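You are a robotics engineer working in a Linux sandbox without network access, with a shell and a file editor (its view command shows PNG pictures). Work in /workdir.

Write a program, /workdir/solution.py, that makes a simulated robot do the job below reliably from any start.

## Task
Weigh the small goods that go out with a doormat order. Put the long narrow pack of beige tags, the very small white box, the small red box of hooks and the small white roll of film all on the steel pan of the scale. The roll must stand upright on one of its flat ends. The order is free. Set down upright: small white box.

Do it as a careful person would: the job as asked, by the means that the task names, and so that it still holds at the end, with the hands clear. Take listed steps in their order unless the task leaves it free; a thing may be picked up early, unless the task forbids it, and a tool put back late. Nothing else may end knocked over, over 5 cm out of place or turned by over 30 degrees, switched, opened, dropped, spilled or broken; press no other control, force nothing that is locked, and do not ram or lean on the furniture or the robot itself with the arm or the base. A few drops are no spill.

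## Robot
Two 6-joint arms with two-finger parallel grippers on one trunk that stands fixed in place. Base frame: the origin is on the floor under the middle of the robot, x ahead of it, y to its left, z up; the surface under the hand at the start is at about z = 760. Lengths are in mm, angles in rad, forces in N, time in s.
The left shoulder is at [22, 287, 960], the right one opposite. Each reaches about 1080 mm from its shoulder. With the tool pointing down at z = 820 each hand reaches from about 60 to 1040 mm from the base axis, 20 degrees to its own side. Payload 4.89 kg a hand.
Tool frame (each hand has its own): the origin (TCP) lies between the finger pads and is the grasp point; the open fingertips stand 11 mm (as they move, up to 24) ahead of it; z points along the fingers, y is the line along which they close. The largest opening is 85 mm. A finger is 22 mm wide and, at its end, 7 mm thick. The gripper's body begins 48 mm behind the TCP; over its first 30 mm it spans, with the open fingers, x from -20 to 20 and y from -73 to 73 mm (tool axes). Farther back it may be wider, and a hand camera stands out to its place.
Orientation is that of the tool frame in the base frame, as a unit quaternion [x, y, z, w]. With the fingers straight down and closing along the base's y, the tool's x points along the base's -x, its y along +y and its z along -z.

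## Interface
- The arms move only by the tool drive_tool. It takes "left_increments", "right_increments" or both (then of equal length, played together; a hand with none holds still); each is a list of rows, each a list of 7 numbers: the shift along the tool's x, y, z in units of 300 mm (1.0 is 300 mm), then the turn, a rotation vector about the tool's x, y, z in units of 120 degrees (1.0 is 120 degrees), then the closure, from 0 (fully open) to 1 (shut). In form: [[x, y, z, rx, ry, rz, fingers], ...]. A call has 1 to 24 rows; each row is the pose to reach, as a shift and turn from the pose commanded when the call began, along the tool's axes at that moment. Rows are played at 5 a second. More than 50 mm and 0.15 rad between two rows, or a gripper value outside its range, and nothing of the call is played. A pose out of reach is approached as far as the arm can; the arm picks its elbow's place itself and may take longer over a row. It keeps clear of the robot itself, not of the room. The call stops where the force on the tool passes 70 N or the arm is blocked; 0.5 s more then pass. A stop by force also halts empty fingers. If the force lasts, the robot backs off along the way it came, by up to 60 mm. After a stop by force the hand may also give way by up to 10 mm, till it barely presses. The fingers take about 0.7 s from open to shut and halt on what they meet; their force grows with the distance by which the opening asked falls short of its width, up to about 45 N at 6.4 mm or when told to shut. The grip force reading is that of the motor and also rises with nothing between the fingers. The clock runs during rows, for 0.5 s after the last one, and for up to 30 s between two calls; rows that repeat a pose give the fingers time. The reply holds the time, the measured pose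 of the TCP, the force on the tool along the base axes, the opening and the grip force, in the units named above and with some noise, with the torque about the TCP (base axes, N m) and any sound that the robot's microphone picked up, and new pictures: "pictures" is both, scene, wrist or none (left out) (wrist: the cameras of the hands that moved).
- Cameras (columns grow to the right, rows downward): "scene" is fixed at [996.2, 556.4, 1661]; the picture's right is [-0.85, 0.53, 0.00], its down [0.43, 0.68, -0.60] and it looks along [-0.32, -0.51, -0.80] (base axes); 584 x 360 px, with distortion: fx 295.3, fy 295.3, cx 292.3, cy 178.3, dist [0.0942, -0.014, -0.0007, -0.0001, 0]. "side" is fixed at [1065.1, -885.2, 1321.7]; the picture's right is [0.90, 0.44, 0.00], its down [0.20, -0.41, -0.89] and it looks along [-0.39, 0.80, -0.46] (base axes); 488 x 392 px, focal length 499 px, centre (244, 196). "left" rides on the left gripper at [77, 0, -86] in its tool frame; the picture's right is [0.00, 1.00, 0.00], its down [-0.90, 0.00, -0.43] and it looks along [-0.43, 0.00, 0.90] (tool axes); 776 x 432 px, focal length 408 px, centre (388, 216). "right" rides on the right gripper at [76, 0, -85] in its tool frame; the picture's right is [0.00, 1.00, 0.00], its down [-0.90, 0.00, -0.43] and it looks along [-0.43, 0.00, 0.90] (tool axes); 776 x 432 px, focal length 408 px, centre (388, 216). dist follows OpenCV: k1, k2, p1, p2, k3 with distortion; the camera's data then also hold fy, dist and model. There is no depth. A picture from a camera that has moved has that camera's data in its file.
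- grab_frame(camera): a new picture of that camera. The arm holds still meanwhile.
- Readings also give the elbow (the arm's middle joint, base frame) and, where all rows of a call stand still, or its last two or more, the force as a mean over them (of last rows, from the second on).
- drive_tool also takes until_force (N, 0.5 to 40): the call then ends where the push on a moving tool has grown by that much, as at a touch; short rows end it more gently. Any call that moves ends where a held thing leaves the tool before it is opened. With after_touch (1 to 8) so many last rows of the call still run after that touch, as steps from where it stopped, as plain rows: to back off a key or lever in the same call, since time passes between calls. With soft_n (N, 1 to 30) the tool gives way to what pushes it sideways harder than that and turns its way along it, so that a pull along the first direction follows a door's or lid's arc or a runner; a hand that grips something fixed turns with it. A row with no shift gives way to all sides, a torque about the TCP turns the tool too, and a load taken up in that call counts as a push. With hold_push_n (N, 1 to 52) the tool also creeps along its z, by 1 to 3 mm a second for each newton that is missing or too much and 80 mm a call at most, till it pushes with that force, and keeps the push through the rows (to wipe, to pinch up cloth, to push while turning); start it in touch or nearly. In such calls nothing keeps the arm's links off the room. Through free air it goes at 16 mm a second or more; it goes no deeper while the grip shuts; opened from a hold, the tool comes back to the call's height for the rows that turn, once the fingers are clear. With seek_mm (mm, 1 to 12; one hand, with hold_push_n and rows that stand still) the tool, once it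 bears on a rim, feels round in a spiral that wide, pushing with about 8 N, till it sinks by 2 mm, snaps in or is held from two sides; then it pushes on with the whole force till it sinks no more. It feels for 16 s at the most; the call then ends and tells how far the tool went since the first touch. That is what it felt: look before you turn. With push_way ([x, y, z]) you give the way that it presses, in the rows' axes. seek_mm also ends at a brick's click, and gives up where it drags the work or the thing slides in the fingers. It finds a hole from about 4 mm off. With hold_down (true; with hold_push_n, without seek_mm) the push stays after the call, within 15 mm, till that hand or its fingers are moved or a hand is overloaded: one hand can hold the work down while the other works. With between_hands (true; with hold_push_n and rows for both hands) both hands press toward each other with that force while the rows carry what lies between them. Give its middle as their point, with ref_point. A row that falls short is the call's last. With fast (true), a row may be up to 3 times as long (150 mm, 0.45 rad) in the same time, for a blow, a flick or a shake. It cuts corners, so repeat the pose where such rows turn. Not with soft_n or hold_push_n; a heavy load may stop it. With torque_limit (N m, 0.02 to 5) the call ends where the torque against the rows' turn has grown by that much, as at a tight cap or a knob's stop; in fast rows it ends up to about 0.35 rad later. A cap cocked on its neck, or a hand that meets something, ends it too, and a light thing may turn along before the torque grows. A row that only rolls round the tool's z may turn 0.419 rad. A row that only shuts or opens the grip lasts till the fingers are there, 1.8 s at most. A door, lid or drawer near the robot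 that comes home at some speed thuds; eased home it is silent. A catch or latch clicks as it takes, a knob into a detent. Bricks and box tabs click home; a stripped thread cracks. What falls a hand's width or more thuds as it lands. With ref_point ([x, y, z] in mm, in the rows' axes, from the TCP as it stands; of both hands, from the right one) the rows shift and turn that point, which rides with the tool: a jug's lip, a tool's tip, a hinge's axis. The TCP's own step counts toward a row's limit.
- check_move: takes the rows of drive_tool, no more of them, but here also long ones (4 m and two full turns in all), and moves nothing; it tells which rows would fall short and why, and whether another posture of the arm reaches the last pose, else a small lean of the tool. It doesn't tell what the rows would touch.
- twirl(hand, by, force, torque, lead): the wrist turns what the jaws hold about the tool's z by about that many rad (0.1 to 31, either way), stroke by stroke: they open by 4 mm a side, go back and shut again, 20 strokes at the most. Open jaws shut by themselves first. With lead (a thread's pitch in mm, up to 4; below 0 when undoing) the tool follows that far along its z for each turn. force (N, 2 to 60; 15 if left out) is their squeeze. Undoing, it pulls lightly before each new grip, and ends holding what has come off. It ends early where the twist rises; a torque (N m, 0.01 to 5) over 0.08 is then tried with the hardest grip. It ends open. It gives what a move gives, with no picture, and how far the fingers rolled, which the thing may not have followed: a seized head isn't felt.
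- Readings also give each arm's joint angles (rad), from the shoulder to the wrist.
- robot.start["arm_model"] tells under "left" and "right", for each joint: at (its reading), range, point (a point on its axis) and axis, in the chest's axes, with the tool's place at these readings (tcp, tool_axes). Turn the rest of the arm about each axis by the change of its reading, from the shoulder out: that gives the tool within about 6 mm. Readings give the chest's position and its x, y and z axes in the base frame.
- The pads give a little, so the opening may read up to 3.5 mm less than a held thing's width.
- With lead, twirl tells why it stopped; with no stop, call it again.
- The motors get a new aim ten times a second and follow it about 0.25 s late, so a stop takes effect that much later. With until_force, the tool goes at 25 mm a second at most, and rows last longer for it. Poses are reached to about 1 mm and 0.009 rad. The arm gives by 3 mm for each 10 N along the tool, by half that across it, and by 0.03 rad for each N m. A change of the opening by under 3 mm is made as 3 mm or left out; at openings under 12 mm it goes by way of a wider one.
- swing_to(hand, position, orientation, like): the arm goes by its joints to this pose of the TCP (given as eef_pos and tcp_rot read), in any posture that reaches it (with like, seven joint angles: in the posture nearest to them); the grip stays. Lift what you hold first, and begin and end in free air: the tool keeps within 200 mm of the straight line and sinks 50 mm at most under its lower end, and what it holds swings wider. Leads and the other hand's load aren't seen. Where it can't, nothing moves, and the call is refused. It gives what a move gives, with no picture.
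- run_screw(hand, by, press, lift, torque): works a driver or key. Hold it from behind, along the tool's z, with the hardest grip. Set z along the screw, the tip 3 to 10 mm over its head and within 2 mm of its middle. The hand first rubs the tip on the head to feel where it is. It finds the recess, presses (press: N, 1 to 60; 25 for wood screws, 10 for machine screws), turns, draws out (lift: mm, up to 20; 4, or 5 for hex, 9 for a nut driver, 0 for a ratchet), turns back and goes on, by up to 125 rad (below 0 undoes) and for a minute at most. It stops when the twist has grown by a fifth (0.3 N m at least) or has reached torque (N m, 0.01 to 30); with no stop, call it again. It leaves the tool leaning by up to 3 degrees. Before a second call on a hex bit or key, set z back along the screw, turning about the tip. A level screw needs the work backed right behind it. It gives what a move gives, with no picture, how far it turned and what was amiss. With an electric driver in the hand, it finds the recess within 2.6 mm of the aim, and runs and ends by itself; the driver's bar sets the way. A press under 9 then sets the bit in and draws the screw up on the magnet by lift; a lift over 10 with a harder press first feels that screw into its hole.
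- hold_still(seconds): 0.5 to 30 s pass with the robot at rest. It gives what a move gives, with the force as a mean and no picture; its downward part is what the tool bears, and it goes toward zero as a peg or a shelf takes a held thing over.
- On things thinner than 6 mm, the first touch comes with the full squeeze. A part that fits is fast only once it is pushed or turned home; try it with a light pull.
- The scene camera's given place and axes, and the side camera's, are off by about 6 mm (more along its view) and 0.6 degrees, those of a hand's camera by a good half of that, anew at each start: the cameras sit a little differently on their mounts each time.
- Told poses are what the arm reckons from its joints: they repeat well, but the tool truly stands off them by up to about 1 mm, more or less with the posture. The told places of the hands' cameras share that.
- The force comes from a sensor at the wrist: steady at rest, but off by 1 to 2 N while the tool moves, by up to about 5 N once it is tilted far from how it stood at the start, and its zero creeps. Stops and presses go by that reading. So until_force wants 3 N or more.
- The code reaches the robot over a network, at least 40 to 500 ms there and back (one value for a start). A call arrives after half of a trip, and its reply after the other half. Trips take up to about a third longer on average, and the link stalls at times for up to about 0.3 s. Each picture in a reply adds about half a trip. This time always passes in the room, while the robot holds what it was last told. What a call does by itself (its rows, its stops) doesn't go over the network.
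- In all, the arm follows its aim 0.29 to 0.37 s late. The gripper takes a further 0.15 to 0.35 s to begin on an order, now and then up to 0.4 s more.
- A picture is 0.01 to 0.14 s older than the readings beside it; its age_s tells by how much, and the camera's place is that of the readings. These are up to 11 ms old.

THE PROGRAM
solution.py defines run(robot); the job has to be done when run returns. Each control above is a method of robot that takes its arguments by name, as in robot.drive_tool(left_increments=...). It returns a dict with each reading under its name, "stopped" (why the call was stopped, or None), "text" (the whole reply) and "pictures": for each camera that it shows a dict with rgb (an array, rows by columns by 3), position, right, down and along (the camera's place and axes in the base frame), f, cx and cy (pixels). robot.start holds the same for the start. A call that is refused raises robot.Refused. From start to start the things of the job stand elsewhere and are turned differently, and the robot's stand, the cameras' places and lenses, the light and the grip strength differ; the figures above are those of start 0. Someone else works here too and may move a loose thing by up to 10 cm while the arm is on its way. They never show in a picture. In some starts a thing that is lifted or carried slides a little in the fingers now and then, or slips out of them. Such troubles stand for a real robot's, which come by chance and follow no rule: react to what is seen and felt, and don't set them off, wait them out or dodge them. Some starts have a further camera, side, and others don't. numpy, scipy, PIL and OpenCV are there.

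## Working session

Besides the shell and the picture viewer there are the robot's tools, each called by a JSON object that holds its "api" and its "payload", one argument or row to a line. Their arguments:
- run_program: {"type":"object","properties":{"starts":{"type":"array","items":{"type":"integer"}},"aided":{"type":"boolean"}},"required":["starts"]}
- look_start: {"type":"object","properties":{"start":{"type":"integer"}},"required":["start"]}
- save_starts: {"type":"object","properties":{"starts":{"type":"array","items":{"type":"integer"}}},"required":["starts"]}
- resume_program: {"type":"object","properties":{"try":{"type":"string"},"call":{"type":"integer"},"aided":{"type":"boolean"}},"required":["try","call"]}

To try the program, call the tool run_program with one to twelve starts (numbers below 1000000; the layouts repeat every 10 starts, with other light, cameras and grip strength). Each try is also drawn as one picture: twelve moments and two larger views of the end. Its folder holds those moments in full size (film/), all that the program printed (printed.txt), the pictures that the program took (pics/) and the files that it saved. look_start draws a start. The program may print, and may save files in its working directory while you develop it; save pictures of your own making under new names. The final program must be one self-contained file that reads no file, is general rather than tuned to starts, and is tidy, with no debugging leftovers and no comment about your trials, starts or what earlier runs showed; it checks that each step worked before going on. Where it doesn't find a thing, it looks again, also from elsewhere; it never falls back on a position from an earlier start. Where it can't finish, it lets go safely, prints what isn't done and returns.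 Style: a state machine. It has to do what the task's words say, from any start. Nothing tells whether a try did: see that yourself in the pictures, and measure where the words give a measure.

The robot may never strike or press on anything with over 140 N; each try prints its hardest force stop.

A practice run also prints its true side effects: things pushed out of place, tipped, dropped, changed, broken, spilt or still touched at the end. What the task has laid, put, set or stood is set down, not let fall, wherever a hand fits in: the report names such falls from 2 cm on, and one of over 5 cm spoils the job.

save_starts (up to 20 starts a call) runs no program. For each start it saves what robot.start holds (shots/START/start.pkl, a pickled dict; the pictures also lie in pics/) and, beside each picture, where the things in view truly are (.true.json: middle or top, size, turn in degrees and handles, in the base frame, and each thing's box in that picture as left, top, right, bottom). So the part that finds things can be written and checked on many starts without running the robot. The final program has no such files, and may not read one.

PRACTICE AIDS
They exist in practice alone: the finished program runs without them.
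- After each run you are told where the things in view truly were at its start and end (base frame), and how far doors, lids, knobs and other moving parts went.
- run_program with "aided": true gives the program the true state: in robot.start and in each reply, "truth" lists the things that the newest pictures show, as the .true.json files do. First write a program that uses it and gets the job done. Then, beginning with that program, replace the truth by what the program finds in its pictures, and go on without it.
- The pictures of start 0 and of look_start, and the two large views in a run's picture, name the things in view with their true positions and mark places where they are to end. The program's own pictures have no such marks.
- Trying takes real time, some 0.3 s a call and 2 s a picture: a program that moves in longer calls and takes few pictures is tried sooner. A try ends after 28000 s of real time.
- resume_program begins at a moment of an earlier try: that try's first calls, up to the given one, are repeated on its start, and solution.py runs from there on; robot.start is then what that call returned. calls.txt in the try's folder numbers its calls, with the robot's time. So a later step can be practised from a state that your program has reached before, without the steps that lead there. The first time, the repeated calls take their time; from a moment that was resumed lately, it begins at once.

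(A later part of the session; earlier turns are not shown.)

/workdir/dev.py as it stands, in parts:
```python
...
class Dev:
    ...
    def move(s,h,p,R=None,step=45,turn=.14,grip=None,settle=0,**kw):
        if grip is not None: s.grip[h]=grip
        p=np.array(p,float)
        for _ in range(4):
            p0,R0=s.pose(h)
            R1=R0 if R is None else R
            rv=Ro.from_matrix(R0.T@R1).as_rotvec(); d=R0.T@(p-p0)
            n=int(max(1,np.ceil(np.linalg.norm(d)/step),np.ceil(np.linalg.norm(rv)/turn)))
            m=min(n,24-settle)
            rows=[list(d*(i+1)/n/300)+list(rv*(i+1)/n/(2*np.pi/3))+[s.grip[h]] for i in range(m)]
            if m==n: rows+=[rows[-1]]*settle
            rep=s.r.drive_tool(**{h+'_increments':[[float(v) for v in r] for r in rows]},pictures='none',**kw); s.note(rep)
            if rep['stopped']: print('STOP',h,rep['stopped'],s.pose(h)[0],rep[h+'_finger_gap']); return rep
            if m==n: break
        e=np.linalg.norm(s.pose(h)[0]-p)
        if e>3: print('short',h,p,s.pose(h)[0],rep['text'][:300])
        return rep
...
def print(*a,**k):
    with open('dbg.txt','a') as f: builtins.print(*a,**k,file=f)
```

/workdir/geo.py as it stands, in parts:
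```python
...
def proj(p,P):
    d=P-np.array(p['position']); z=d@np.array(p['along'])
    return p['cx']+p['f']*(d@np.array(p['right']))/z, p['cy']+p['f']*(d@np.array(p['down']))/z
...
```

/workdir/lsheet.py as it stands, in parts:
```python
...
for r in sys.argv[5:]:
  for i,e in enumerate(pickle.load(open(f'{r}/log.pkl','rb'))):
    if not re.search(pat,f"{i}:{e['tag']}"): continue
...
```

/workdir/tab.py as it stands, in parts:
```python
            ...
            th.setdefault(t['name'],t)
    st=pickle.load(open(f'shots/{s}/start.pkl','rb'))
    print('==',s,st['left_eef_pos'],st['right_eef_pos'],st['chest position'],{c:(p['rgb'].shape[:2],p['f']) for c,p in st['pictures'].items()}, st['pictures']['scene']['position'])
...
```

{"api": "run_program", "payload": {
  "starts": [5,6,7,8,10,11,14,15,16,17],
  "aided": true
}}

```text
start 5: the program ran to its end; ended at 244 s after 152 calls; force stops 0; side effects: none; picture: runs/004_start5/film.png
truly, at the start (base frame, mm): white film roll middle [836.0, 254.0, 792.0], turned -98.0 degrees; parcel scale pan top [660.0, -400.0, 865.0], turned -90.0 degrees; pack of kraft tags middle [842.0, 318.0, 769.0], turned -92.0 degrees; small white box middle [594.0, -54.0, 773.0], turned 123.0 degrees; red box of hooks middle [445.0, -111.0, 772.0], turned 128.0 degrees; parcel scale middle [640.0, -400.0, 970.0], turned -90.0 degrees; black divider board middle [622.0, 247.0, 835.0], turned -111.0 degrees; mat grip pack middle [613.0, 151.0, 776.0], turned -93.0 degrees; amber parcel tape middle [468.0, 179.0, 782.0], turned -90.0 degrees; mat grip pack middle [609.0, 151.0, 768.0], turned -93.0 degrees; mat grip pack middle [611.0, 196.0, 776.0], turned -93.0 degrees; mat grip pack middle [619.0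, 195.0, 768.0], turned -93.0 degrees; black grip box middle [647.0, 217.0, 797.0], turned -93.0 degrees; mat grip pack middle [621.0, 240.0, 776.0], turned -93.0 degrees; mat grip pack middle [617.0, 240.0, 768.0], turned -93.0 degrees; yellow parcel tape middle [486.0, 284.0, 784.0], turned -90.0 degrees
truly, at the end (base frame, mm): white film roll middle [619.0, -390.0, 896.0], turned -98.0 degrees; parcel scale pan top [660.0, -400.0, 865.0], turned -90.0 degrees; pack of kraft tags middle [660.0, -290.0, 873.0], turned -90.0 degrees; small white box middle [670.0, -455.0, 878.0], turned 90.0 degrees; red box of hooks middle [610.0, -495.0, 877.0], turned -180.0 degrees; parcel scale tare button middle [496.0, -460.0, 824.0], slid to -0.0 (shut 0.0, open 2.0); yellow parcel tape middle [486.0, 284.0, 784.0], turned -90.0 degrees; white ballpoint pen middle [532.0, 341.0, 766.0], turned -93.0 degrees
truly, parts that move: parcel scale tare button slides from 0 (shut) to 2 (open) mm: -0 at the start, -0 to -0 on the way, -0 at the end; stapler arm turns from 0 (shut) to 9 (open) degrees: -0 at the start, -0 to -0 on the way, -0 at the end

start 6: the program ran to its end; ended at 257 s after 168 calls; force stops 0; side effects: none; picture: runs/004_start6/film.png
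truly, at the start (base frame, mm): white film roll middle [778.0, 315.0, 792.0], turned -90.0 degrees; parcel scale pan top [610.0, -350.0, 865.0], turned -90.0 degrees; pack of kraft tags middle [792.0, 367.0, 769.0], turned -93.0 degrees; small white box middle [637.0, -58.0, 773.0], turned -49.0 degrees; red box of hooks middle [469.0, -109.0, 772.0], turned -29.0 degrees; black divider board middle [572.0, 297.0, 835.0], turned -112.0 degrees; parcel scale middle [590.0, -350.0, 970.0], turned -90.0 degrees; black grip box middle [597.0, 267.0, 797.0], turned -93.0 degrees; mat grip pack middle [561.0, 246.0, 776.0], turned -93.0 degrees; mat grip pack middle [563.0, 201.0, 776.0], turned -93.0 degrees; mat grip pack middle [571.0, 290.0, 776.0], turned -93.0 degrees; orange crayon marker middle [659.0, 256.0, 774.0], turned 177.0 degrees; mat grip pack middle [569.0, 245.0, 768.0], turned -93.0 degrees; mat grip pack middle [559.0, 201.0, 768.0], turned -93.0 degrees; mat grip pack middle [570.0, 334.0, 776.0], turned -93.0 degrees; amber parcel tape middle [418.0, 229.0, 782.0], turned -90.0 degrees
truly, at the end (base frame, mm): white film roll middle [570.0, -340.0, 896.0], turned -101.0 degrees; parcel scale pan top [610.0, -350.0, 865.0], turned -90.0 degrees; pack of kraft tags middle [610.0, -240.0, 873.0], turned -90.0 degrees; small white box middle [620.0, -405.0, 878.0], turned -90.0 degrees; red box of hooks middle [560.0, -445.0, 877.0], turned 0.0 degrees; parcel scale tare button middle [446.0, -410.0, 824.0], slid to -0.0 (shut 0.0, open 2.0); yellow parcel tape middle [436.0, 334.0, 784.0], turned -90.0 degrees; white ballpoint pen middle [483.0, 391.0, 766.0], turned -93.0 degrees; black divider board middle [572.0, 297.0, 835.0], turned -112.0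 degrees; mat grip pack middle [570.0, 334.0, 776.0], turned -93.0 degrees; parcel scale middle [590.0, -350.0, 970.0], turned -90.0 degrees
truly, parts that move: parcel scale tare button slides from 0 (shut) to 2 (open) mm: -0 at the start, -0 to -0 on the way, -0 at the end; top drawer unit drawer slides from 0 (shut) to 455 (open) mm: 0 at the start, 0 to 0 on the way, 0 at the end; stapler arm turns from 0 (shut) to 9 (open) degrees: -0 at the start, -0 to -0 on the way, -0 at the end

start 7: the program ran to its end; ended at 263 s after 142 calls; force stops 0; side effects: none; picture: runs/004_start7/film.png
truly, at the start (base frame, mm): white film roll middle [828.0, 265.0, 792.0], turned -90.0 degrees; parcel scale pan top [660.0, -400.0, 865.0], turned -90.0 degrees; pack of kraft tags middle [842.0, 317.0, 769.0], turned -93.0 degrees; small white box middle [540.0, -25.0, 773.0], turned -43.0 degrees; red box of hooks middle [718.0, -151.0, 772.0], turned 62.0 degrees; parcel scale middle [640.0, -400.0, 970.0], turned -90.0 degrees; parcel scale tare button middle [496.0, -460.0, 824.0], slid to -0.0 (shut 0.0, open 2.0); black divider board middle [622.0, 247.0, 835.0], turned -112.0 degrees; mat grip pack middle [613.0, 151.0, 776.0], turned -93.0 degrees; amber parcel tape middle [468.0, 179.0, 782.0], turned -90.0 degrees; mat grip pack middle [609.0, 151.0, 768.0], turned -93.0 degrees; mat grip pack middle [611.0, 196.0, 776.0], turned -93.0 degrees; mat grip pack middle [619.0, 195.0, 768.0], turned -93.0 degrees; black grip box middle [647.0, 217.0, 797.0], turned -93.0 degrees; mat grip pack middle [621.0, 240.0, 776.0], turned -93.0 degrees; mat grip pack middle [617.0, 240.0, 768.0], turned -93.0 degrees
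truly, at the end (base frame, mm): white film roll middle [620.0, -390.0, 896.0], turned -89.0 degrees; parcel scale pan top [660.0, -400.0, 865.0], turned -90.0 degrees; pack of kraft tags middle [659.0, -290.0, 873.0], turned -90.0 degrees; small white box middle [670.0, -455.0, 878.0], turned -90.0 degrees; red box of hooks middle [611.0, -495.0, 877.0], turned 0.0 degrees; parcel scale tare button middle [496.0, -460.0, 824.0], slid to -0.0 (shut 0.0, open 2.0); yellow parcel tape middle [486.0, 284.0, 784.0], turned -90.0 degrees; white ballpoint pen middle [533.0, 341.0, 766.0], turned -93.0 degrees
truly, parts that move: parcel scale tare button slides from 0 (shut) to 2 (open) mm: -0 at the start, -0 to -0 on the way, -0 at the end; stapler arm turns from 0 (shut) to 9 (open) degrees: -0 at the start, -0 to -0 on the way, -0 at the end

start 8: the program ran to its end; ended at 252 s after 167 calls; force stops 0; side effects: none; picture: runs/004_start8/film.png
truly, at the start (base frame, mm): white film roll middle [828.0, 215.0, 792.0], turned -90.0 degrees; parcel scale pan top [660.0, -450.0, 865.0], turned -90.0 degrees; pack of kraft tags middle [842.0, 268.0, 769.0], turned -92.0 degrees; small white box middle [445.0, 42.0, 773.0], turned 70.0 degrees; red box of hooks middle [496.0, -145.0, 772.0], turned 174.0 degrees; black divider board middle [622.0, 197.0, 835.0], turned -111.0 degrees; black grip box middle [647.0, 167.0, 797.0], turned -93.0 degrees; mat grip pack middle [611.0, 146.0, 776.0], turned -93.0 degrees; mat grip pack middle [613.0, 101.0, 776.0], turned -93.0 degrees; mat grip pack middle [619.0, 235.0, 776.0], turned -93.0 degrees; mat grip pack middle [619.0, 145.0, 768.0], turned -93.0 degrees; yellow parcel tape middle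 [486.0, 234.0, 784.0], turned -90.0 degrees; amber parcel tape middle [468.0, 129.0, 782.0], turned -90.0 degrees; mat grip pack middle [609.0, 101.0, 768.0], turned -93.0 degrees; parcel scale tare button middle [496.0, -510.0, 824.0], slid to -0.0 (shut 0.0, open 2.0); parcel scale middle [640.0, -450.0, 970.0], turned -90.0 degrees
truly, at the end (base frame, mm): white film roll middle [620.0, -440.0, 896.0], turned -90.0 degrees; parcel scale pan top [660.0, -450.0, 865.0], turned -90.0 degrees; pack of kraft tags middle [660.0, -340.0, 873.0], turned -90.0 degrees; small white box middle [670.0, -505.0, 878.0], turned 90.0 degrees; red box of hooks middle [611.0, -545.0, 877.0], turned -180.0 degrees; parcel scale tare button middle [496.0, -510.0, 824.0], slid to -0.0 (shut 0.0, open 2.0)
truly, parts that move: parcel scale tare button slides from 0 (shut) to 2 (open) mm: -0 at the start, -0 to -0 on the way, -0 at the end; top drawer unit drawer slides from 0 (shut) to 455 (open) mm: 0 at the start, 0 to 0 on the way, 0 at the end; stapler arm turns from 0 (shut) to 9 (open) degrees: -0 at the start, -0 to -0 on the way, -0 at the end

start 10: the program ran to its end; ended at 208 s after 142 calls; force stops 0; side effects: none; picture: runs/004_start10/film.png
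truly, at the start (base frame, mm): white film roll middle [878.0, 315.0, 792.0], turned -90.0 degrees; parcel scale pan top [710.0, -350.0, 865.0], turned -90.0 degrees; pack of kraft tags middle [892.0, 367.0, 769.0], turned -93.0 degrees; small white box middle [755.0, 38.0, 773.0], turned 24.0 degrees; red box of hooks middle [507.0, -125.0, 772.0], turned -105.0 degrees; parcel scale tare button middle [546.0, -410.0, 824.0], slid to -0.0 (shut 0.0, open 2.0); parcel scale middle [690.0, -350.0, 970.0], turned -90.0 degrees; yellow parcel tape middle [536.0, 334.0, 784.0], turned -90.0 degrees; white ballpoint pen middle [583.0, 391.0, 766.0], turned -93.0 degrees
truly, at the end (base frame, mm): white film roll middle [669.0, -340.0, 896.0], turned -90.0 degrees; parcel scale pan top [710.0, -350.0, 865.0], turned -90.0 degrees; pack of kraft tags middle [709.0, -240.0, 873.0], turned -90.0 degrees; small white box middle [721.0, -404.0, 878.0], turned 90.0 degrees; red box of hooks middle [660.0, -445.0, 877.0], turned -180.0 degrees; parcel scale tare button middle [546.0, -410.0, 824.0], slid to -0.0 (shut 0.0, open 2.0); yellow parcel tape middle [536.0, 334.0, 784.0], turned -90.0 degrees; white ballpoint pen middle [583.0, 391.0, 766.0], turned -93.0 degrees
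truly, parts that move: parcel scale tare button slides from 0 (shut) to 2 (open) mm: -0 at the start, -0 to -0 on the way, -0 at the end; stapler arm turns from 0 (shut) to 9 (open) degrees: -0 at the start, -0 to -0 on the way, -0 at the end

start 11: the program ran to its end; ended at 224 s after 152 calls; force stops 0; side effects: none; picture: runs/004_start11/film.png
truly, at the start (base frame, mm): white film roll middle [892.0, 198.0, 792.0], turned -176.0 degrees; parcel scale pan top [710.0, -450.0, 865.0], turned -90.0 degrees; pack of kraft tags middle [892.0, 268.0, 769.0], turned -92.0 degrees; small white box middle [756.0, -28.0, 773.0], turned -27.0 degrees; red box of hooks middle [589.0, -213.0, 772.0], turned 135.0 degrees; parcel scale middle [690.0, -450.0, 970.0], turned -90.0 degrees
truly, at the end (base frame, mm): white film roll middle [670.0, -440.0, 896.0], turned -176.0 degrees; parcel scale pan top [710.0, -450.0, 865.0], turned -90.0 degrees; pack of kraft tags middle [710.0, -340.0, 873.0], turned -90.0 degrees; small white box middle [720.0, -505.0, 878.0], turned -90.0 degrees; red box of hooks middle [660.0, -545.0, 877.0], turned -180.0 degrees; parcel scale tare button middle [546.0, -510.0, 824.0], slid to -0.0 (shut 0.0, open 2.0)
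truly, parts that move: parcel scale tare button slides from 0 (shut) to 2 (open) mm: -0 at the start, -0 to -0 on the way, -0 at the end; stapler arm turns from 0 (shut) to 9 (open) degrees: -0 at the start, -0 to -0 on the way, -0 at the end

start 14: the program ran to its end; ended at 313 s after 167 calls; force stops 0; side effects: none; picture: runs/004_start14/film.png
truly, at the start (base frame, mm): white film roll middle [878.0, 265.0, 792.0], turned -90.0 degrees; parcel scale pan top [710.0, -400.0, 865.0], turned -90.0 degrees; pack of kraft tags middle [892.0, 317.0, 769.0], turned -93.0 degrees; small white box middle [697.0, -123.0, 773.0], turned 55.0 degrees; red box of hooks middle [482.0, -153.0, 772.0], turned -29.0 degrees; parcel scale middle [690.0, -400.0, 970.0], turned -90.0 degrees; parcel scale tare button middle [546.0, -460.0, 824.0], slid to -0.0 (shut 0.0, open 2.0); black divider board middle [672.0, 247.0, 835.0], turned -112.0 degrees; amber parcel tape middle [518.0, 179.0, 782.0], turned -90.0 degrees; mat grip pack middle [663.0, 151.0, 776.0], turned -93.0 degrees; mat grip pack middle [661.0, 196.0, 776.0], turned -93.0 degrees; mat grip pack middle [669.0, 195.0, 768.0], turned -93.0 degrees; yellow parcel tape middle [536.0, 284.0, 784.0], turned -90.0 degrees; black grip box middle [697.0, 217.0, 797.0], turned -93.0 degrees; mat grip pack middle [671.0, 240.0, 776.0], turned -93.0 degrees; mat grip pack middle [667.0, 240.0, 768.0], turned -93.0 degrees
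truly, at the end (base frame, mm): white film roll middle [669.0, -390.0, 896.0], turned -90.0 degrees; parcel scale pan top [710.0, -400.0, 865.0], turned -90.0 degrees; pack of kraft tags middle [710.0, -290.0, 873.0], turned -90.0 degrees; small white box middle [720.0, -455.0, 878.0], turned 90.0 degrees; red box of hooks middle [660.0, -495.0, 877.0], turned 0.0 degrees; parcel scale tare button middle [546.0, -460.0, 824.0], slid to -0.0 (shut 0.0, open 2.0); yellow parcel tape middle [536.0, 284.0, 784.0], turned -90.0 degrees
truly, parts that move: parcel scale tare button slides from 0 (shut) to 2 (open) mm: -0 at the start, -0 to -0 on the way, -0 at the end; top drawer unit drawer slides from 0 (shut) to 455 (open) mm: 0 at the start, 0 to 0 on the way, 0 at the end; stapler arm turns from 0 (shut) to 9 (open) degrees: -0 at the start, -0 to -0 on the way, -0 at the end

start 15: the program ran to its end; ended at 229 s after 142 calls; force stops 0; side effects: none; picture: runs/004_start15/film.png
truly, at the start (base frame, mm): white film roll middle [836.0, 254.0, 792.0], turned -98.0 degrees; parcel scale pan top [660.0, -400.0, 865.0], turned -90.0 degrees; pack of kraft tags middle [842.0, 317.0, 769.0], turned -93.0 degrees; small white box middle [594.0, -54.0, 773.0], turned 123.0 degrees; red box of hooks middle [445.0, -111.0, 772.0], turned 127.0 degrees; black divider board middle [622.0, 247.0, 835.0], turned -112.0 degrees; parcel scale middle [640.0, -400.0, 970.0], turned -90.0 degrees; black grip box middle [647.0, 217.0, 797.0], turned -93.0 degrees; mat grip pack middle [611.0, 196.0, 776.0], turned -93.0 degrees; mat grip pack middle [613.0, 151.0, 776.0], turned -93.0 degrees; mat grip pack middle [621.0, 240.0, 776.0],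 turned -93.0 degrees; mat grip pack middle [619.0, 195.0, 768.0], turned -93.0 degrees; orange crayon marker middle [709.0, 206.0, 774.0], turned 177.0 degrees; mat grip pack middle [609.0, 151.0, 768.0], turned -93.0 degrees; mat grip pack middle [620.0, 284.0, 776.0], turned -93.0 degrees; amber parcel tape middle [468.0, 179.0, 782.0], turned -90.0 degrees
truly, at the end (base frame, mm): white film roll middle [620.0, -390.0, 896.0], turned -99.0 degrees; parcel scale pan top [660.0, -400.0, 865.0], turned -90.0 degrees; pack of kraft tags middle [660.0, -290.0, 873.0], turned -90.0 degrees; small white box middle [671.0, -455.0, 878.0], turned 90.0 degrees; red box of hooks middle [610.0, -495.0, 877.0], turned 180.0 degrees; parcel scale tare button middle [496.0, -460.0, 824.0], slid to -0.0 (shut 0.0, open 2.0); yellow parcel tape middle [486.0, 284.0, 784.0], turned -90.0 degrees; white ballpoint pen middle [533.0, 341.0, 766.0], turned -93.0 degrees
truly, parts that move: parcel scale tare button slides from 0 (shut) to 2 (open) mm: -0 at the start, -0 to -0 on the way, -0 at the end; stapler arm turns from 0 (shut) to 9 (open) degrees: -0 at the start, -0 to -0 on the way, -0 at the end

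start 16: the program ran to its end; ended at 286 s after 165 calls; force stops 0; side effects: none; picture: runs/004_start16/film.png
truly, at the start (base frame, mm): white film roll middle [778.0, 315.0, 792.0], turned -90.0 degrees; parcel scale pan top [610.0, -350.0, 865.0], turned -90.0 degrees; pack of kraft tags middle [792.0, 368.0, 769.0], turned -92.0 degrees; small white box middle [637.0, -58.0, 773.0], turned -49.0 degrees; red box of hooks middle [469.0, -109.0, 772.0], turned -29.0 degrees; parcel scale middle [590.0, -350.0, 970.0], turned -90.0 degrees; black divider board middle [572.0, 297.0, 835.0], turned -111.0 degrees; mat grip pack middle [563.0, 201.0, 776.0], turned -93.0 degrees; mat grip pack middle [559.0, 201.0, 768.0], turned -93.0 degrees; mat grip pack middle [561.0, 246.0, 776.0], turned -93.0 degrees; black grip box middle [597.0, 267.0, 797.0], turned -93.0 degrees; mat grip pack middle [569.0, 245.0, 768.0], turned -93.0 degrees; amber parcel tape middle [418.0, 229.0, 782.0], turned -90.0 degrees; mat grip pack middle [571.0, 290.0, 776.0], turned -93.0 degrees; mat grip pack middle [567.0, 290.0, 768.0], turned -93.0 degrees; orange crayon marker middle [659.0, 256.0, 774.0], turned 177.0 degrees
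truly, at the end (base frame, mm): white film roll middle [569.0, -340.0, 896.0], turned -94.0 degrees; parcel scale pan top [610.0, -350.0, 865.0], turned -90.0 degrees; pack of kraft tags middle [610.0, -240.0, 873.0], turned -90.0 degrees; small white box middle [620.0, -405.0, 878.0], turned -90.0 degrees; red box of hooks middle [561.0, -445.0, 877.0], turned 0.0 degrees; parcel scale tare button middle [446.0, -410.0, 824.0], slid to -0.0 (shut 0.0, open 2.0); yellow parcel tape middle [436.0, 334.0, 784.0], turned -90.0 degrees; white ballpoint pen middle [482.0, 391.0, 766.0], turned -93.0 degrees; black divider board middle [572.0, 297.0, 835.0], turned -111.0 degrees; mat grip pack middle [569.0, 335.0, 776.0], turned -93.0 degrees; parcel scale middle [590.0, -350.0, 970.0], turned -90.0 degrees
truly, parts that move: parcel scale tare button slides from 0 (shut) to 2 (open) mm: -0 at the start, -0 to -0 on the way, -0 at the end; stapler arm turns from 0 (shut) to 9 (open) degrees: -0 at the start, -0 to -0 on the way, -0 at the end

start 17: the program ran to its end; ended at 232 s after 168 calls; force stops 0; side effects: none; picture: runs/004_start17/film.png
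truly, at the start (base frame, mm): white film roll middle [828.0, 265.0, 792.0], turned -90.0 degrees; parcel scale pan top [660.0, -400.0, 865.0], turned -90.0 degrees; pack of kraft tags middle [842.0, 318.0, 769.0], turned -92.0 degrees; small white box middle [540.0, -25.0, 773.0], turned -43.0 degrees; red box of hooks middle [718.0, -151.0, 772.0], turned 62.0 degrees; black divider board middle [622.0, 247.0, 835.0], turned -111.0 degrees; mat grip pack middle [613.0, 151.0, 776.0], turned -93.0 degrees; amber parcel tape middle [468.0, 179.0, 782.0], turned -90.0 degrees; mat grip pack middle [609.0, 151.0, 768.0], turned -93.0 degrees; mat grip pack middle [611.0, 196.0, 776.0], turned -93.0 degrees; mat grip pack middle [619.0, 195.0, 768.0], turned -93.0 degrees; black grip box middle [647.0, 217.0, 797.0], turned -93.0 degrees; parcel scale middle [640.0, -400.0, 970.0], turned -90.0 degrees; parcel scale tare button middle [496.0, -460.0, 824.0], slid to -0.0 (shut 0.0, open 2.0); mat grip pack middle [621.0, 240.0, 776.0], turned -93.0 degrees; mat grip pack middle [617.0, 240.0, 768.0], turned -93.0 degrees
truly, at the end (base frame, mm): white film roll middle [620.0, -390.0, 896.0], turned -89.0 degrees; parcel scale pan top [660.0, -400.0, 865.0], turned -90.0 degrees; pack of kraft tags middle [660.0, -289.0, 873.0], turned -90.0 degrees; small white box middle [670.0, -455.0, 878.0], turned -90.0 degrees; red box of hooks middle [610.0, -495.0, 877.0], turned 0.0 degrees; parcel scale tare button middle [496.0, -460.0, 824.0], slid to -0.0 (shut 0.0, open 2.0); yellow parcel tape middle [486.0, 284.0, 784.0], turned -90.0 degrees; white ballpoint pen middle [532.0, 341.0, 766.0], turned -93.0 degrees
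truly, parts that move: parcel scale tare button slides from 0 (shut) to 2 (open) mm: -0 at the start, -0 to -0 on the way, -0 at the end; stapler arm turns from 0 (shut) to 9 (open) degrees: -0 at the start, -0 to -0 on the way, -0 at the end
```

```bash
cd /workdir; cat > ev.py <<'E'
import pickle,sys,re,numpy as np,os
for r in sys.argv[1:]:
    f=r+'/dbg.txt' if os.path.exists(r+'/dbg.txt') else r+'/printed.txt'
    last={};print('==',r)
    for l in open(f):
        m=re.match(r'\s+(\w+) (\w+) (\[.*\]) (\S+) (\S+) t=(\S+)',l)
        if m:
            tag,k,c=m[1],m[2],np.array(eval(m[3]))
            if tag in('far','near','low','at','lost') and k in last and np.linalg.norm(c-last[k][0])>4: print('  moved',last[k][1].strip(),'->',l.strip())
            elif tag=='lost': print('  ',l.strip())
            elif int(m[5])>4: print('  tilt',l.strip())
            last[k]=(c,l)
        elif l.startswith('touch'):
            if abs(float(l.split()[1]))>2.5: print('  ',k,l.strip()[:12])
        elif l.startswith('STOP') and 'as much as was asked' not in l or 'TIPP' in l or 'sound' in l: print('  ',l.strip()[:250])
E
python3 ev.py runs/003* runs/004*
```

```text
== runs/003_start0
   red touch 3.1313
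   STOP left stopped in row 16 (left hand): the held thing left the tool; the commanded pose is now the measured one [569.7 -20.8 931.2] 47.1
   lost roll [571.0, -17.0, 791.0] -69.0 0 t=114.6
   STOP right stopped in row 7 (right hand): the held thing left the tool; the commanded pose is now the measured one [570.2 -17.1 931.5] 46.7
   lost roll [571.0, -16.0, 791.0] -84.0 0 t=141.7
   tags touch 3.2847
== runs/003_start1
== runs/003_start3
   roll touch 2.7153
   tags touch 5.9847
== runs/004_start10
== runs/004_start11
  moved near red [589.0, -213.0, 772.0] 135.0 0 t=20.3 -> low red [578.0, -153.0, 772.0] 128.0 0 t=23.2
  moved low red [578.0, -153.0, 772.0] 128.0 0 t=23.2 -> at red [576.0, -139.0, 772.0] 126.0 0 t=26.0
== runs/004_start14
  moved near red [482.0, -153.0, 772.0] -29.0 0 t=26.6 -> low red [569.0, -146.0, 772.0] -31.0 0 t=30.9
   STOP left stopped in row 6 (left hand): the held thing left the tool; the commanded pose is now the measured one [569.7 -69.7 809.7] 0.0
   tags touch 13.284
   STOP right stopped in row 6 (right hand): the held thing left the tool; the commanded pose is now the measured one [ 652.3 -199.1  915.9] 0.0
   lost tags [618.0, -145.0, 768.0] -90.0 0 t=269.8
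== runs/004_start15
== runs/004_start16
   white touch 3.6962
   STOP left stopped in row 7 (left hand): the held thing left the tool; the commanded pose is now the measured one [777.7 314.9 933. ] 46.8
   lost roll [785.0, 282.0, 792.0] -92.0 0 t=110.8
  moved near roll [470.0, -20.0, 791.0] -95.0 0 t=155.7 -> low roll [418.0, 65.0, 791.0] -95.0 0 t=159.1
   tags touch 3.6847
   tags touch 3.3847
== runs/004_start17
   STOP right stopped in row 7 (right hand): the held thing left the tool; the commanded pose is now the measured one [539.4 -25.2 916.8] 0.0
   lost white [539.0, -24.0, 773.0] -43.0 0 t=57.3
   white touch 4.0962
   STOP right stopped in row 5 (right hand): the held thing left the tool; the commanded pose is now the measured one [519.4 -70.5 880.9] 4.5
   lost roll [519.0, -70.0, 791.0] -89.0 0 t=137.8
   STOP left stopped in row 6 (left hand): the held thing left the tool; the commanded pose is now the measured one [519.5 -70.1 804.5] 0.0
   tags touch 13.184
== runs/004_start5
  moved near red [445.0, -111.0, 772.0] 128.0 0 t=21.6 -> low red [500.0, -61.0, 772.0] 127.0 0 t=25.0
== runs/004_start6
   white touch 2.9962
   STOP right stopped in row 7 (right hand): the held thing left the tool; the commanded pose is now the measured one [470.5 -20.4 931.1] 42.8
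   lost roll [467.0, -37.0, 791.0] -97.0 0 t=134.2
   STOP right stopped in row 7 (right hand): the held thing left the tool; the commanded pose is now the measured one [470.3 -20.2 917.3] 0.0
   lost tags [470.0, -21.0, 768.0] -90.0 0 t=221.3
== runs/004_start7
== runs/004_start8
   STOP right stopped in row 4 (right hand): the held thing left the tool; the commanded pose is now the measured one [479.1 -41.1 916.7] 0.0
   lost white [455.0, 17.0, 773.0] 71.0 0 t=64.1
  moved near roll [520.0, -120.0, 791.0] -90.0 0 t=138.6 -> low roll [515.0, -39.0, 791.0] -90.0 0 t=141.9
   tags touch 2.9847
```

```bash
cd /workdir; cat > data.py <<'E'
import pickle,glob,cv2,json,numpy as np
NAMES={'red':'red box of hooks','white':'small white box','roll':'white film roll','tags':'pack of kraft tags','pan':'parcel scale pan','crate':'black grip box','tape':'amber parcel tape','tape2':'yellow parcel tape'}
def load(r):
    L=pickle.load(open(r+'/log.pkl','rb'))
    for i,e in enumerate(L):
        e['pic']['rgb']=cv2.imdecode(e['pic']['rgb'],1); e['id']=r.split('/')[-1].replace('_start','s')+':%d'%i
        e['gap']=e['read'].get(e['cam']+'_finger_gap',85)
        fr={t['name']:t for t in (e.get('fresh') or [])}
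        e['T']={k:fr[n] for k,n in NAMES.items() if n in fr}
    return L
def shot(s):
    st=pickle.load(open(f'shots/{s}/start.pkl','rb'));out=[]
    for c in('left','right'):
        fr={t['name']:t for t in json.load(open(f'shots/{s}/pics/000_{c}.true.json'))['things']}
        out.append(dict(pic=st['pictures'][c],cam=c,id=f'sh{s}{c[0]}',tag='start',gap=85,read=st,T={k:fr[n] for k,n in NAMES.items() if n in fr}))
    return out
def proj(p,P):
    d=np.asarray(P,float)-np.array(p['position']); z=d@np.array(p['along'])
    return np.stack([p['cx']+p['f']*(d@np.array(p['right']))/z, p['cy']+p['f']*(d@np.array(p['down']))/z],-1)
def tile(ims,cols):
    h=max(i.shape[0] for i in ims);w=max(i.shape[1] for i in ims)
    M=np.zeros(((len(ims)+cols-1)//cols*h,cols*w,3),np.uint8)
    for k,i in enumerate(ims): M[k//cols*h:k//cols*h+i.shape[0],k%cols*w:k%cols*w+i.shape[1]]=i
    return M
E
cat > crops.py <<'E'
from data import *
ims=[]
for r in sorted(glob.glob('runs/00[34]*')):
    L=load(r)
    for k,tags,half in (('white',('survey','survey','far white','near white','low white','at white','left white'),42),('tags',('survey','far tags'),95),('red',('survey','near red'),55),('roll',('survey','far roll'),55)):
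        used=set()
        for tg in tags:
            c=np.zeros((128,128,3),np.uint8)
            for i,e in enumerate(L):
                if e['tag']==tg and i not in used and k in e['T'] and 'box' in e['T'][k]:
                    P=e['T'][k]['centre'];u=proj(e['pic'],P)
                    if not(30<u[0]<746 and 20<u[1]<380): continue
                    used.add(i);d=np.linalg.norm(P-e['pic']['position']);w=int(2*half*408/d)
                    c=cv2.resize(cv2.getRectSubPix(e['pic']['rgb'],(w,w),tuple(map(float,u))),(128,128),interpolation=cv2.INTER_AREA if w>128 else cv2.INTER_CUBIC)[:,:,::-1];break
            ims.append(c)
cv2.imwrite('v/a.png',tile(ims,13))
E
python3 crops.py
```

```text
(no output)
```

View /workdir/v/a.png

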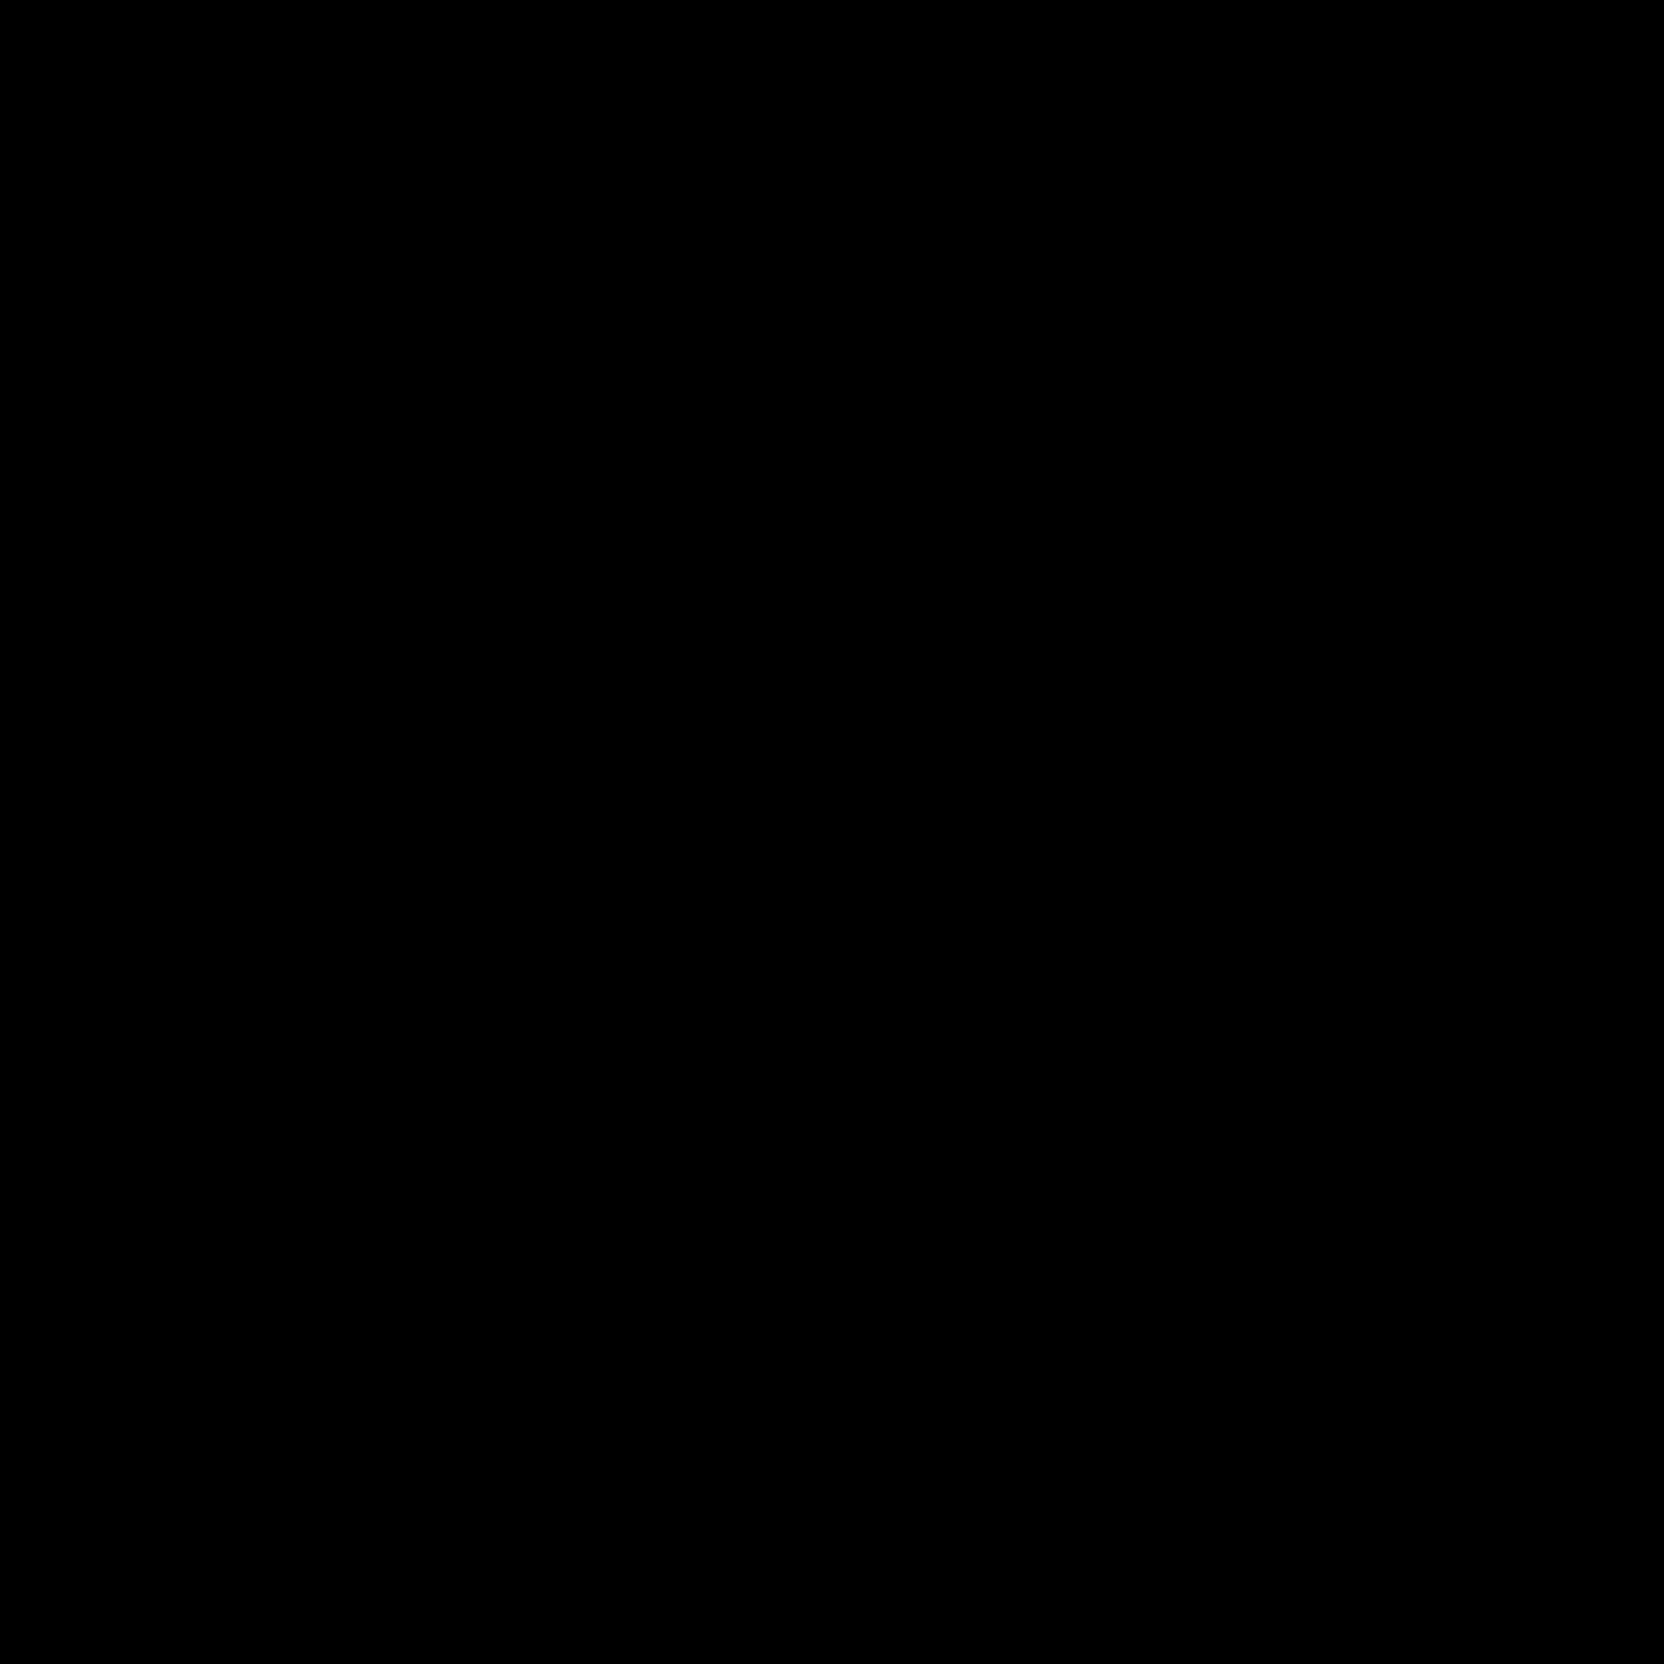

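{"api": "save_starts", "payload": {
  "starts": [20,21,22,23,24,25,26,27,28,29,30,31,32,33,34,35,36,37,38,39]
}}

```text
shots/20: start.pkl, pics/000_scene.true.json, pics/000_right.true.json, pics/000_left.true.json, pics/000_side.true.json
shots/21: start.pkl, pics/000_scene.true.json, pics/000_right.true.json, pics/000_left.true.json, pics/000_side.true.json
shots/22: start.pkl, pics/000_scene.true.json, pics/000_right.true.json, pics/000_left.true.json, pics/000_side.true.json
shots/23: start.pkl, pics/000_scene.true.json, pics/000_right.true.json, pics/000_left.true.json, pics/000_side.true.json
shots/24: start.pkl, pics/000_scene.true.json, pics/000_right.true.json, pics/000_left.true.json, pics/000_side.true.json
shots/25: start.pkl, pics/000_scene.true.json, pics/000_right.true.json, pics/000_left.true.json, pics/000_side.true.json
shots/26: start.pkl, pics/000_scene.true.json, pics/000_right.true.json, pics/000_left.true.json, pics/000_side.true.json
shots/27: start.pkl, pics/000_scene.true.json, pics/000_right.true.json, pics/000_left.true.json, pics/000_side.true.json
shots/28: start.pkl, pics/000_scene.true.json, pics/000_right.true.json, pics/000_left.true.json, pics/000_side.true.json
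shots/29: start.pkl, pics/000_scene.true.json, pics/000_right.true.json, pics/000_left.true.json, pics/000_side.true.json
shots/30: start.pkl, pics/000_scene.true.json, pics/000_right.true.json, pics/000_left.true.json, pics/000_side.true.json
shots/31: start.pkl, pics/000_scene.true.json, pics/000_right.true.json, pics/000_left.true.json, pics/000_side.true.json
shots/32: start.pkl, pics/000_scene.true.json, pics/000_right.true.json, pics/000_left.true.json, pics/000_side.true.json
shots/33: start.pkl, pics/000_scene.true.json, pics/000_right.true.json, pics/000_left.true.json, pics/000_side.true.json
shots/34: start.pkl, pics/000_scene.true.json, pics/000_right.true.json, pics/000_left.true.json, pics/000_side.true.json
shots/35: start.pkl, pics/000_scene.true.json, pics/000_right.true.json, pics/000_left.true.json, pics/000_side.true.json
shots/36: start.pkl, pics/000_scene.true.json, pics/000_right.true.json, pics/000_left.true.json, pics/000_side.true.json
shots/37: start.pkl, pics/000_scene.true.json, pics/000_right.true.json, pics/000_left.true.json, pics/000_side.true.json
shots/38: start.pkl, pics/000_scene.true.json, pics/000_right.true.json, pics/000_left.true.json, pics/000_side.true.json
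shots/39: start.pkl, pics/000_scene.true.json, pics/000_right.true.json, pics/000_left.true.json, pics/000_side.true.json
```

```bash
cd /workdir; python3 -c "
from data import *
L=load('runs/004_start5'); print(L[0]['T'])"; sed -i "s/ and 'box' in e\['T'\]\[k\]//" crops.py; python3 crops.py
```

```text
{'red': {'name': 'red box of hooks', 'centre': [445.0, -111.0, 772.0], 'size': [70.0, 45.0, 24.0], 'yaw': 128.0, 'tilt': 0, 'foot_top_z': [760.0, 784.0]}, 'white': {'name': 'small white box', 'centre': [594.0, -54.0, 773.0], 'size': [21.0, 40.0, 26.0], 'yaw': 123.0, 'tilt': 1, 'foot_top_z': [760.0, 786.0]}, 'roll': {'name': 'white film roll', 'centre': [836.0, 254.0, 792.0], 'size': [58.0, 57.0, 62.0], 'yaw': -98.0, 'tilt': 0, 'foot_top_z': [761.0, 823.0]}, 'tags': {'name': 'pack of kraft tags', 'centre': [842.0, 318.0, 769.0], 'size': [26.0, 165.0, 16.0], 'yaw': -92.0, 'tilt': 1, 'foot_top_z': [761.0, 777.0]}, 'pan': {'name': 'parcel scale pan', 'top': [660.0, -400.0, 865.0], 'size': [296.0, 220.0], 'yaw': -90.0}, 'crate': {'name': 'black grip box', 'centre': [647.0, 217.0, 797.0], 'size': [190.0, 195.0, 74.0], 'yaw': -93.0, 'tilt': 0, 'foot_top_z': [760.0, 834.0]}, 'tape': {'name': 'amber parcel tape', 'centre': [468.0, 179.0, 782.0], 'size': [100.0, 98.0, 45.0], 'yaw': -90.0, 'tilt': 0, 'foot_top_z': [760.0, 805.0]}}
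```

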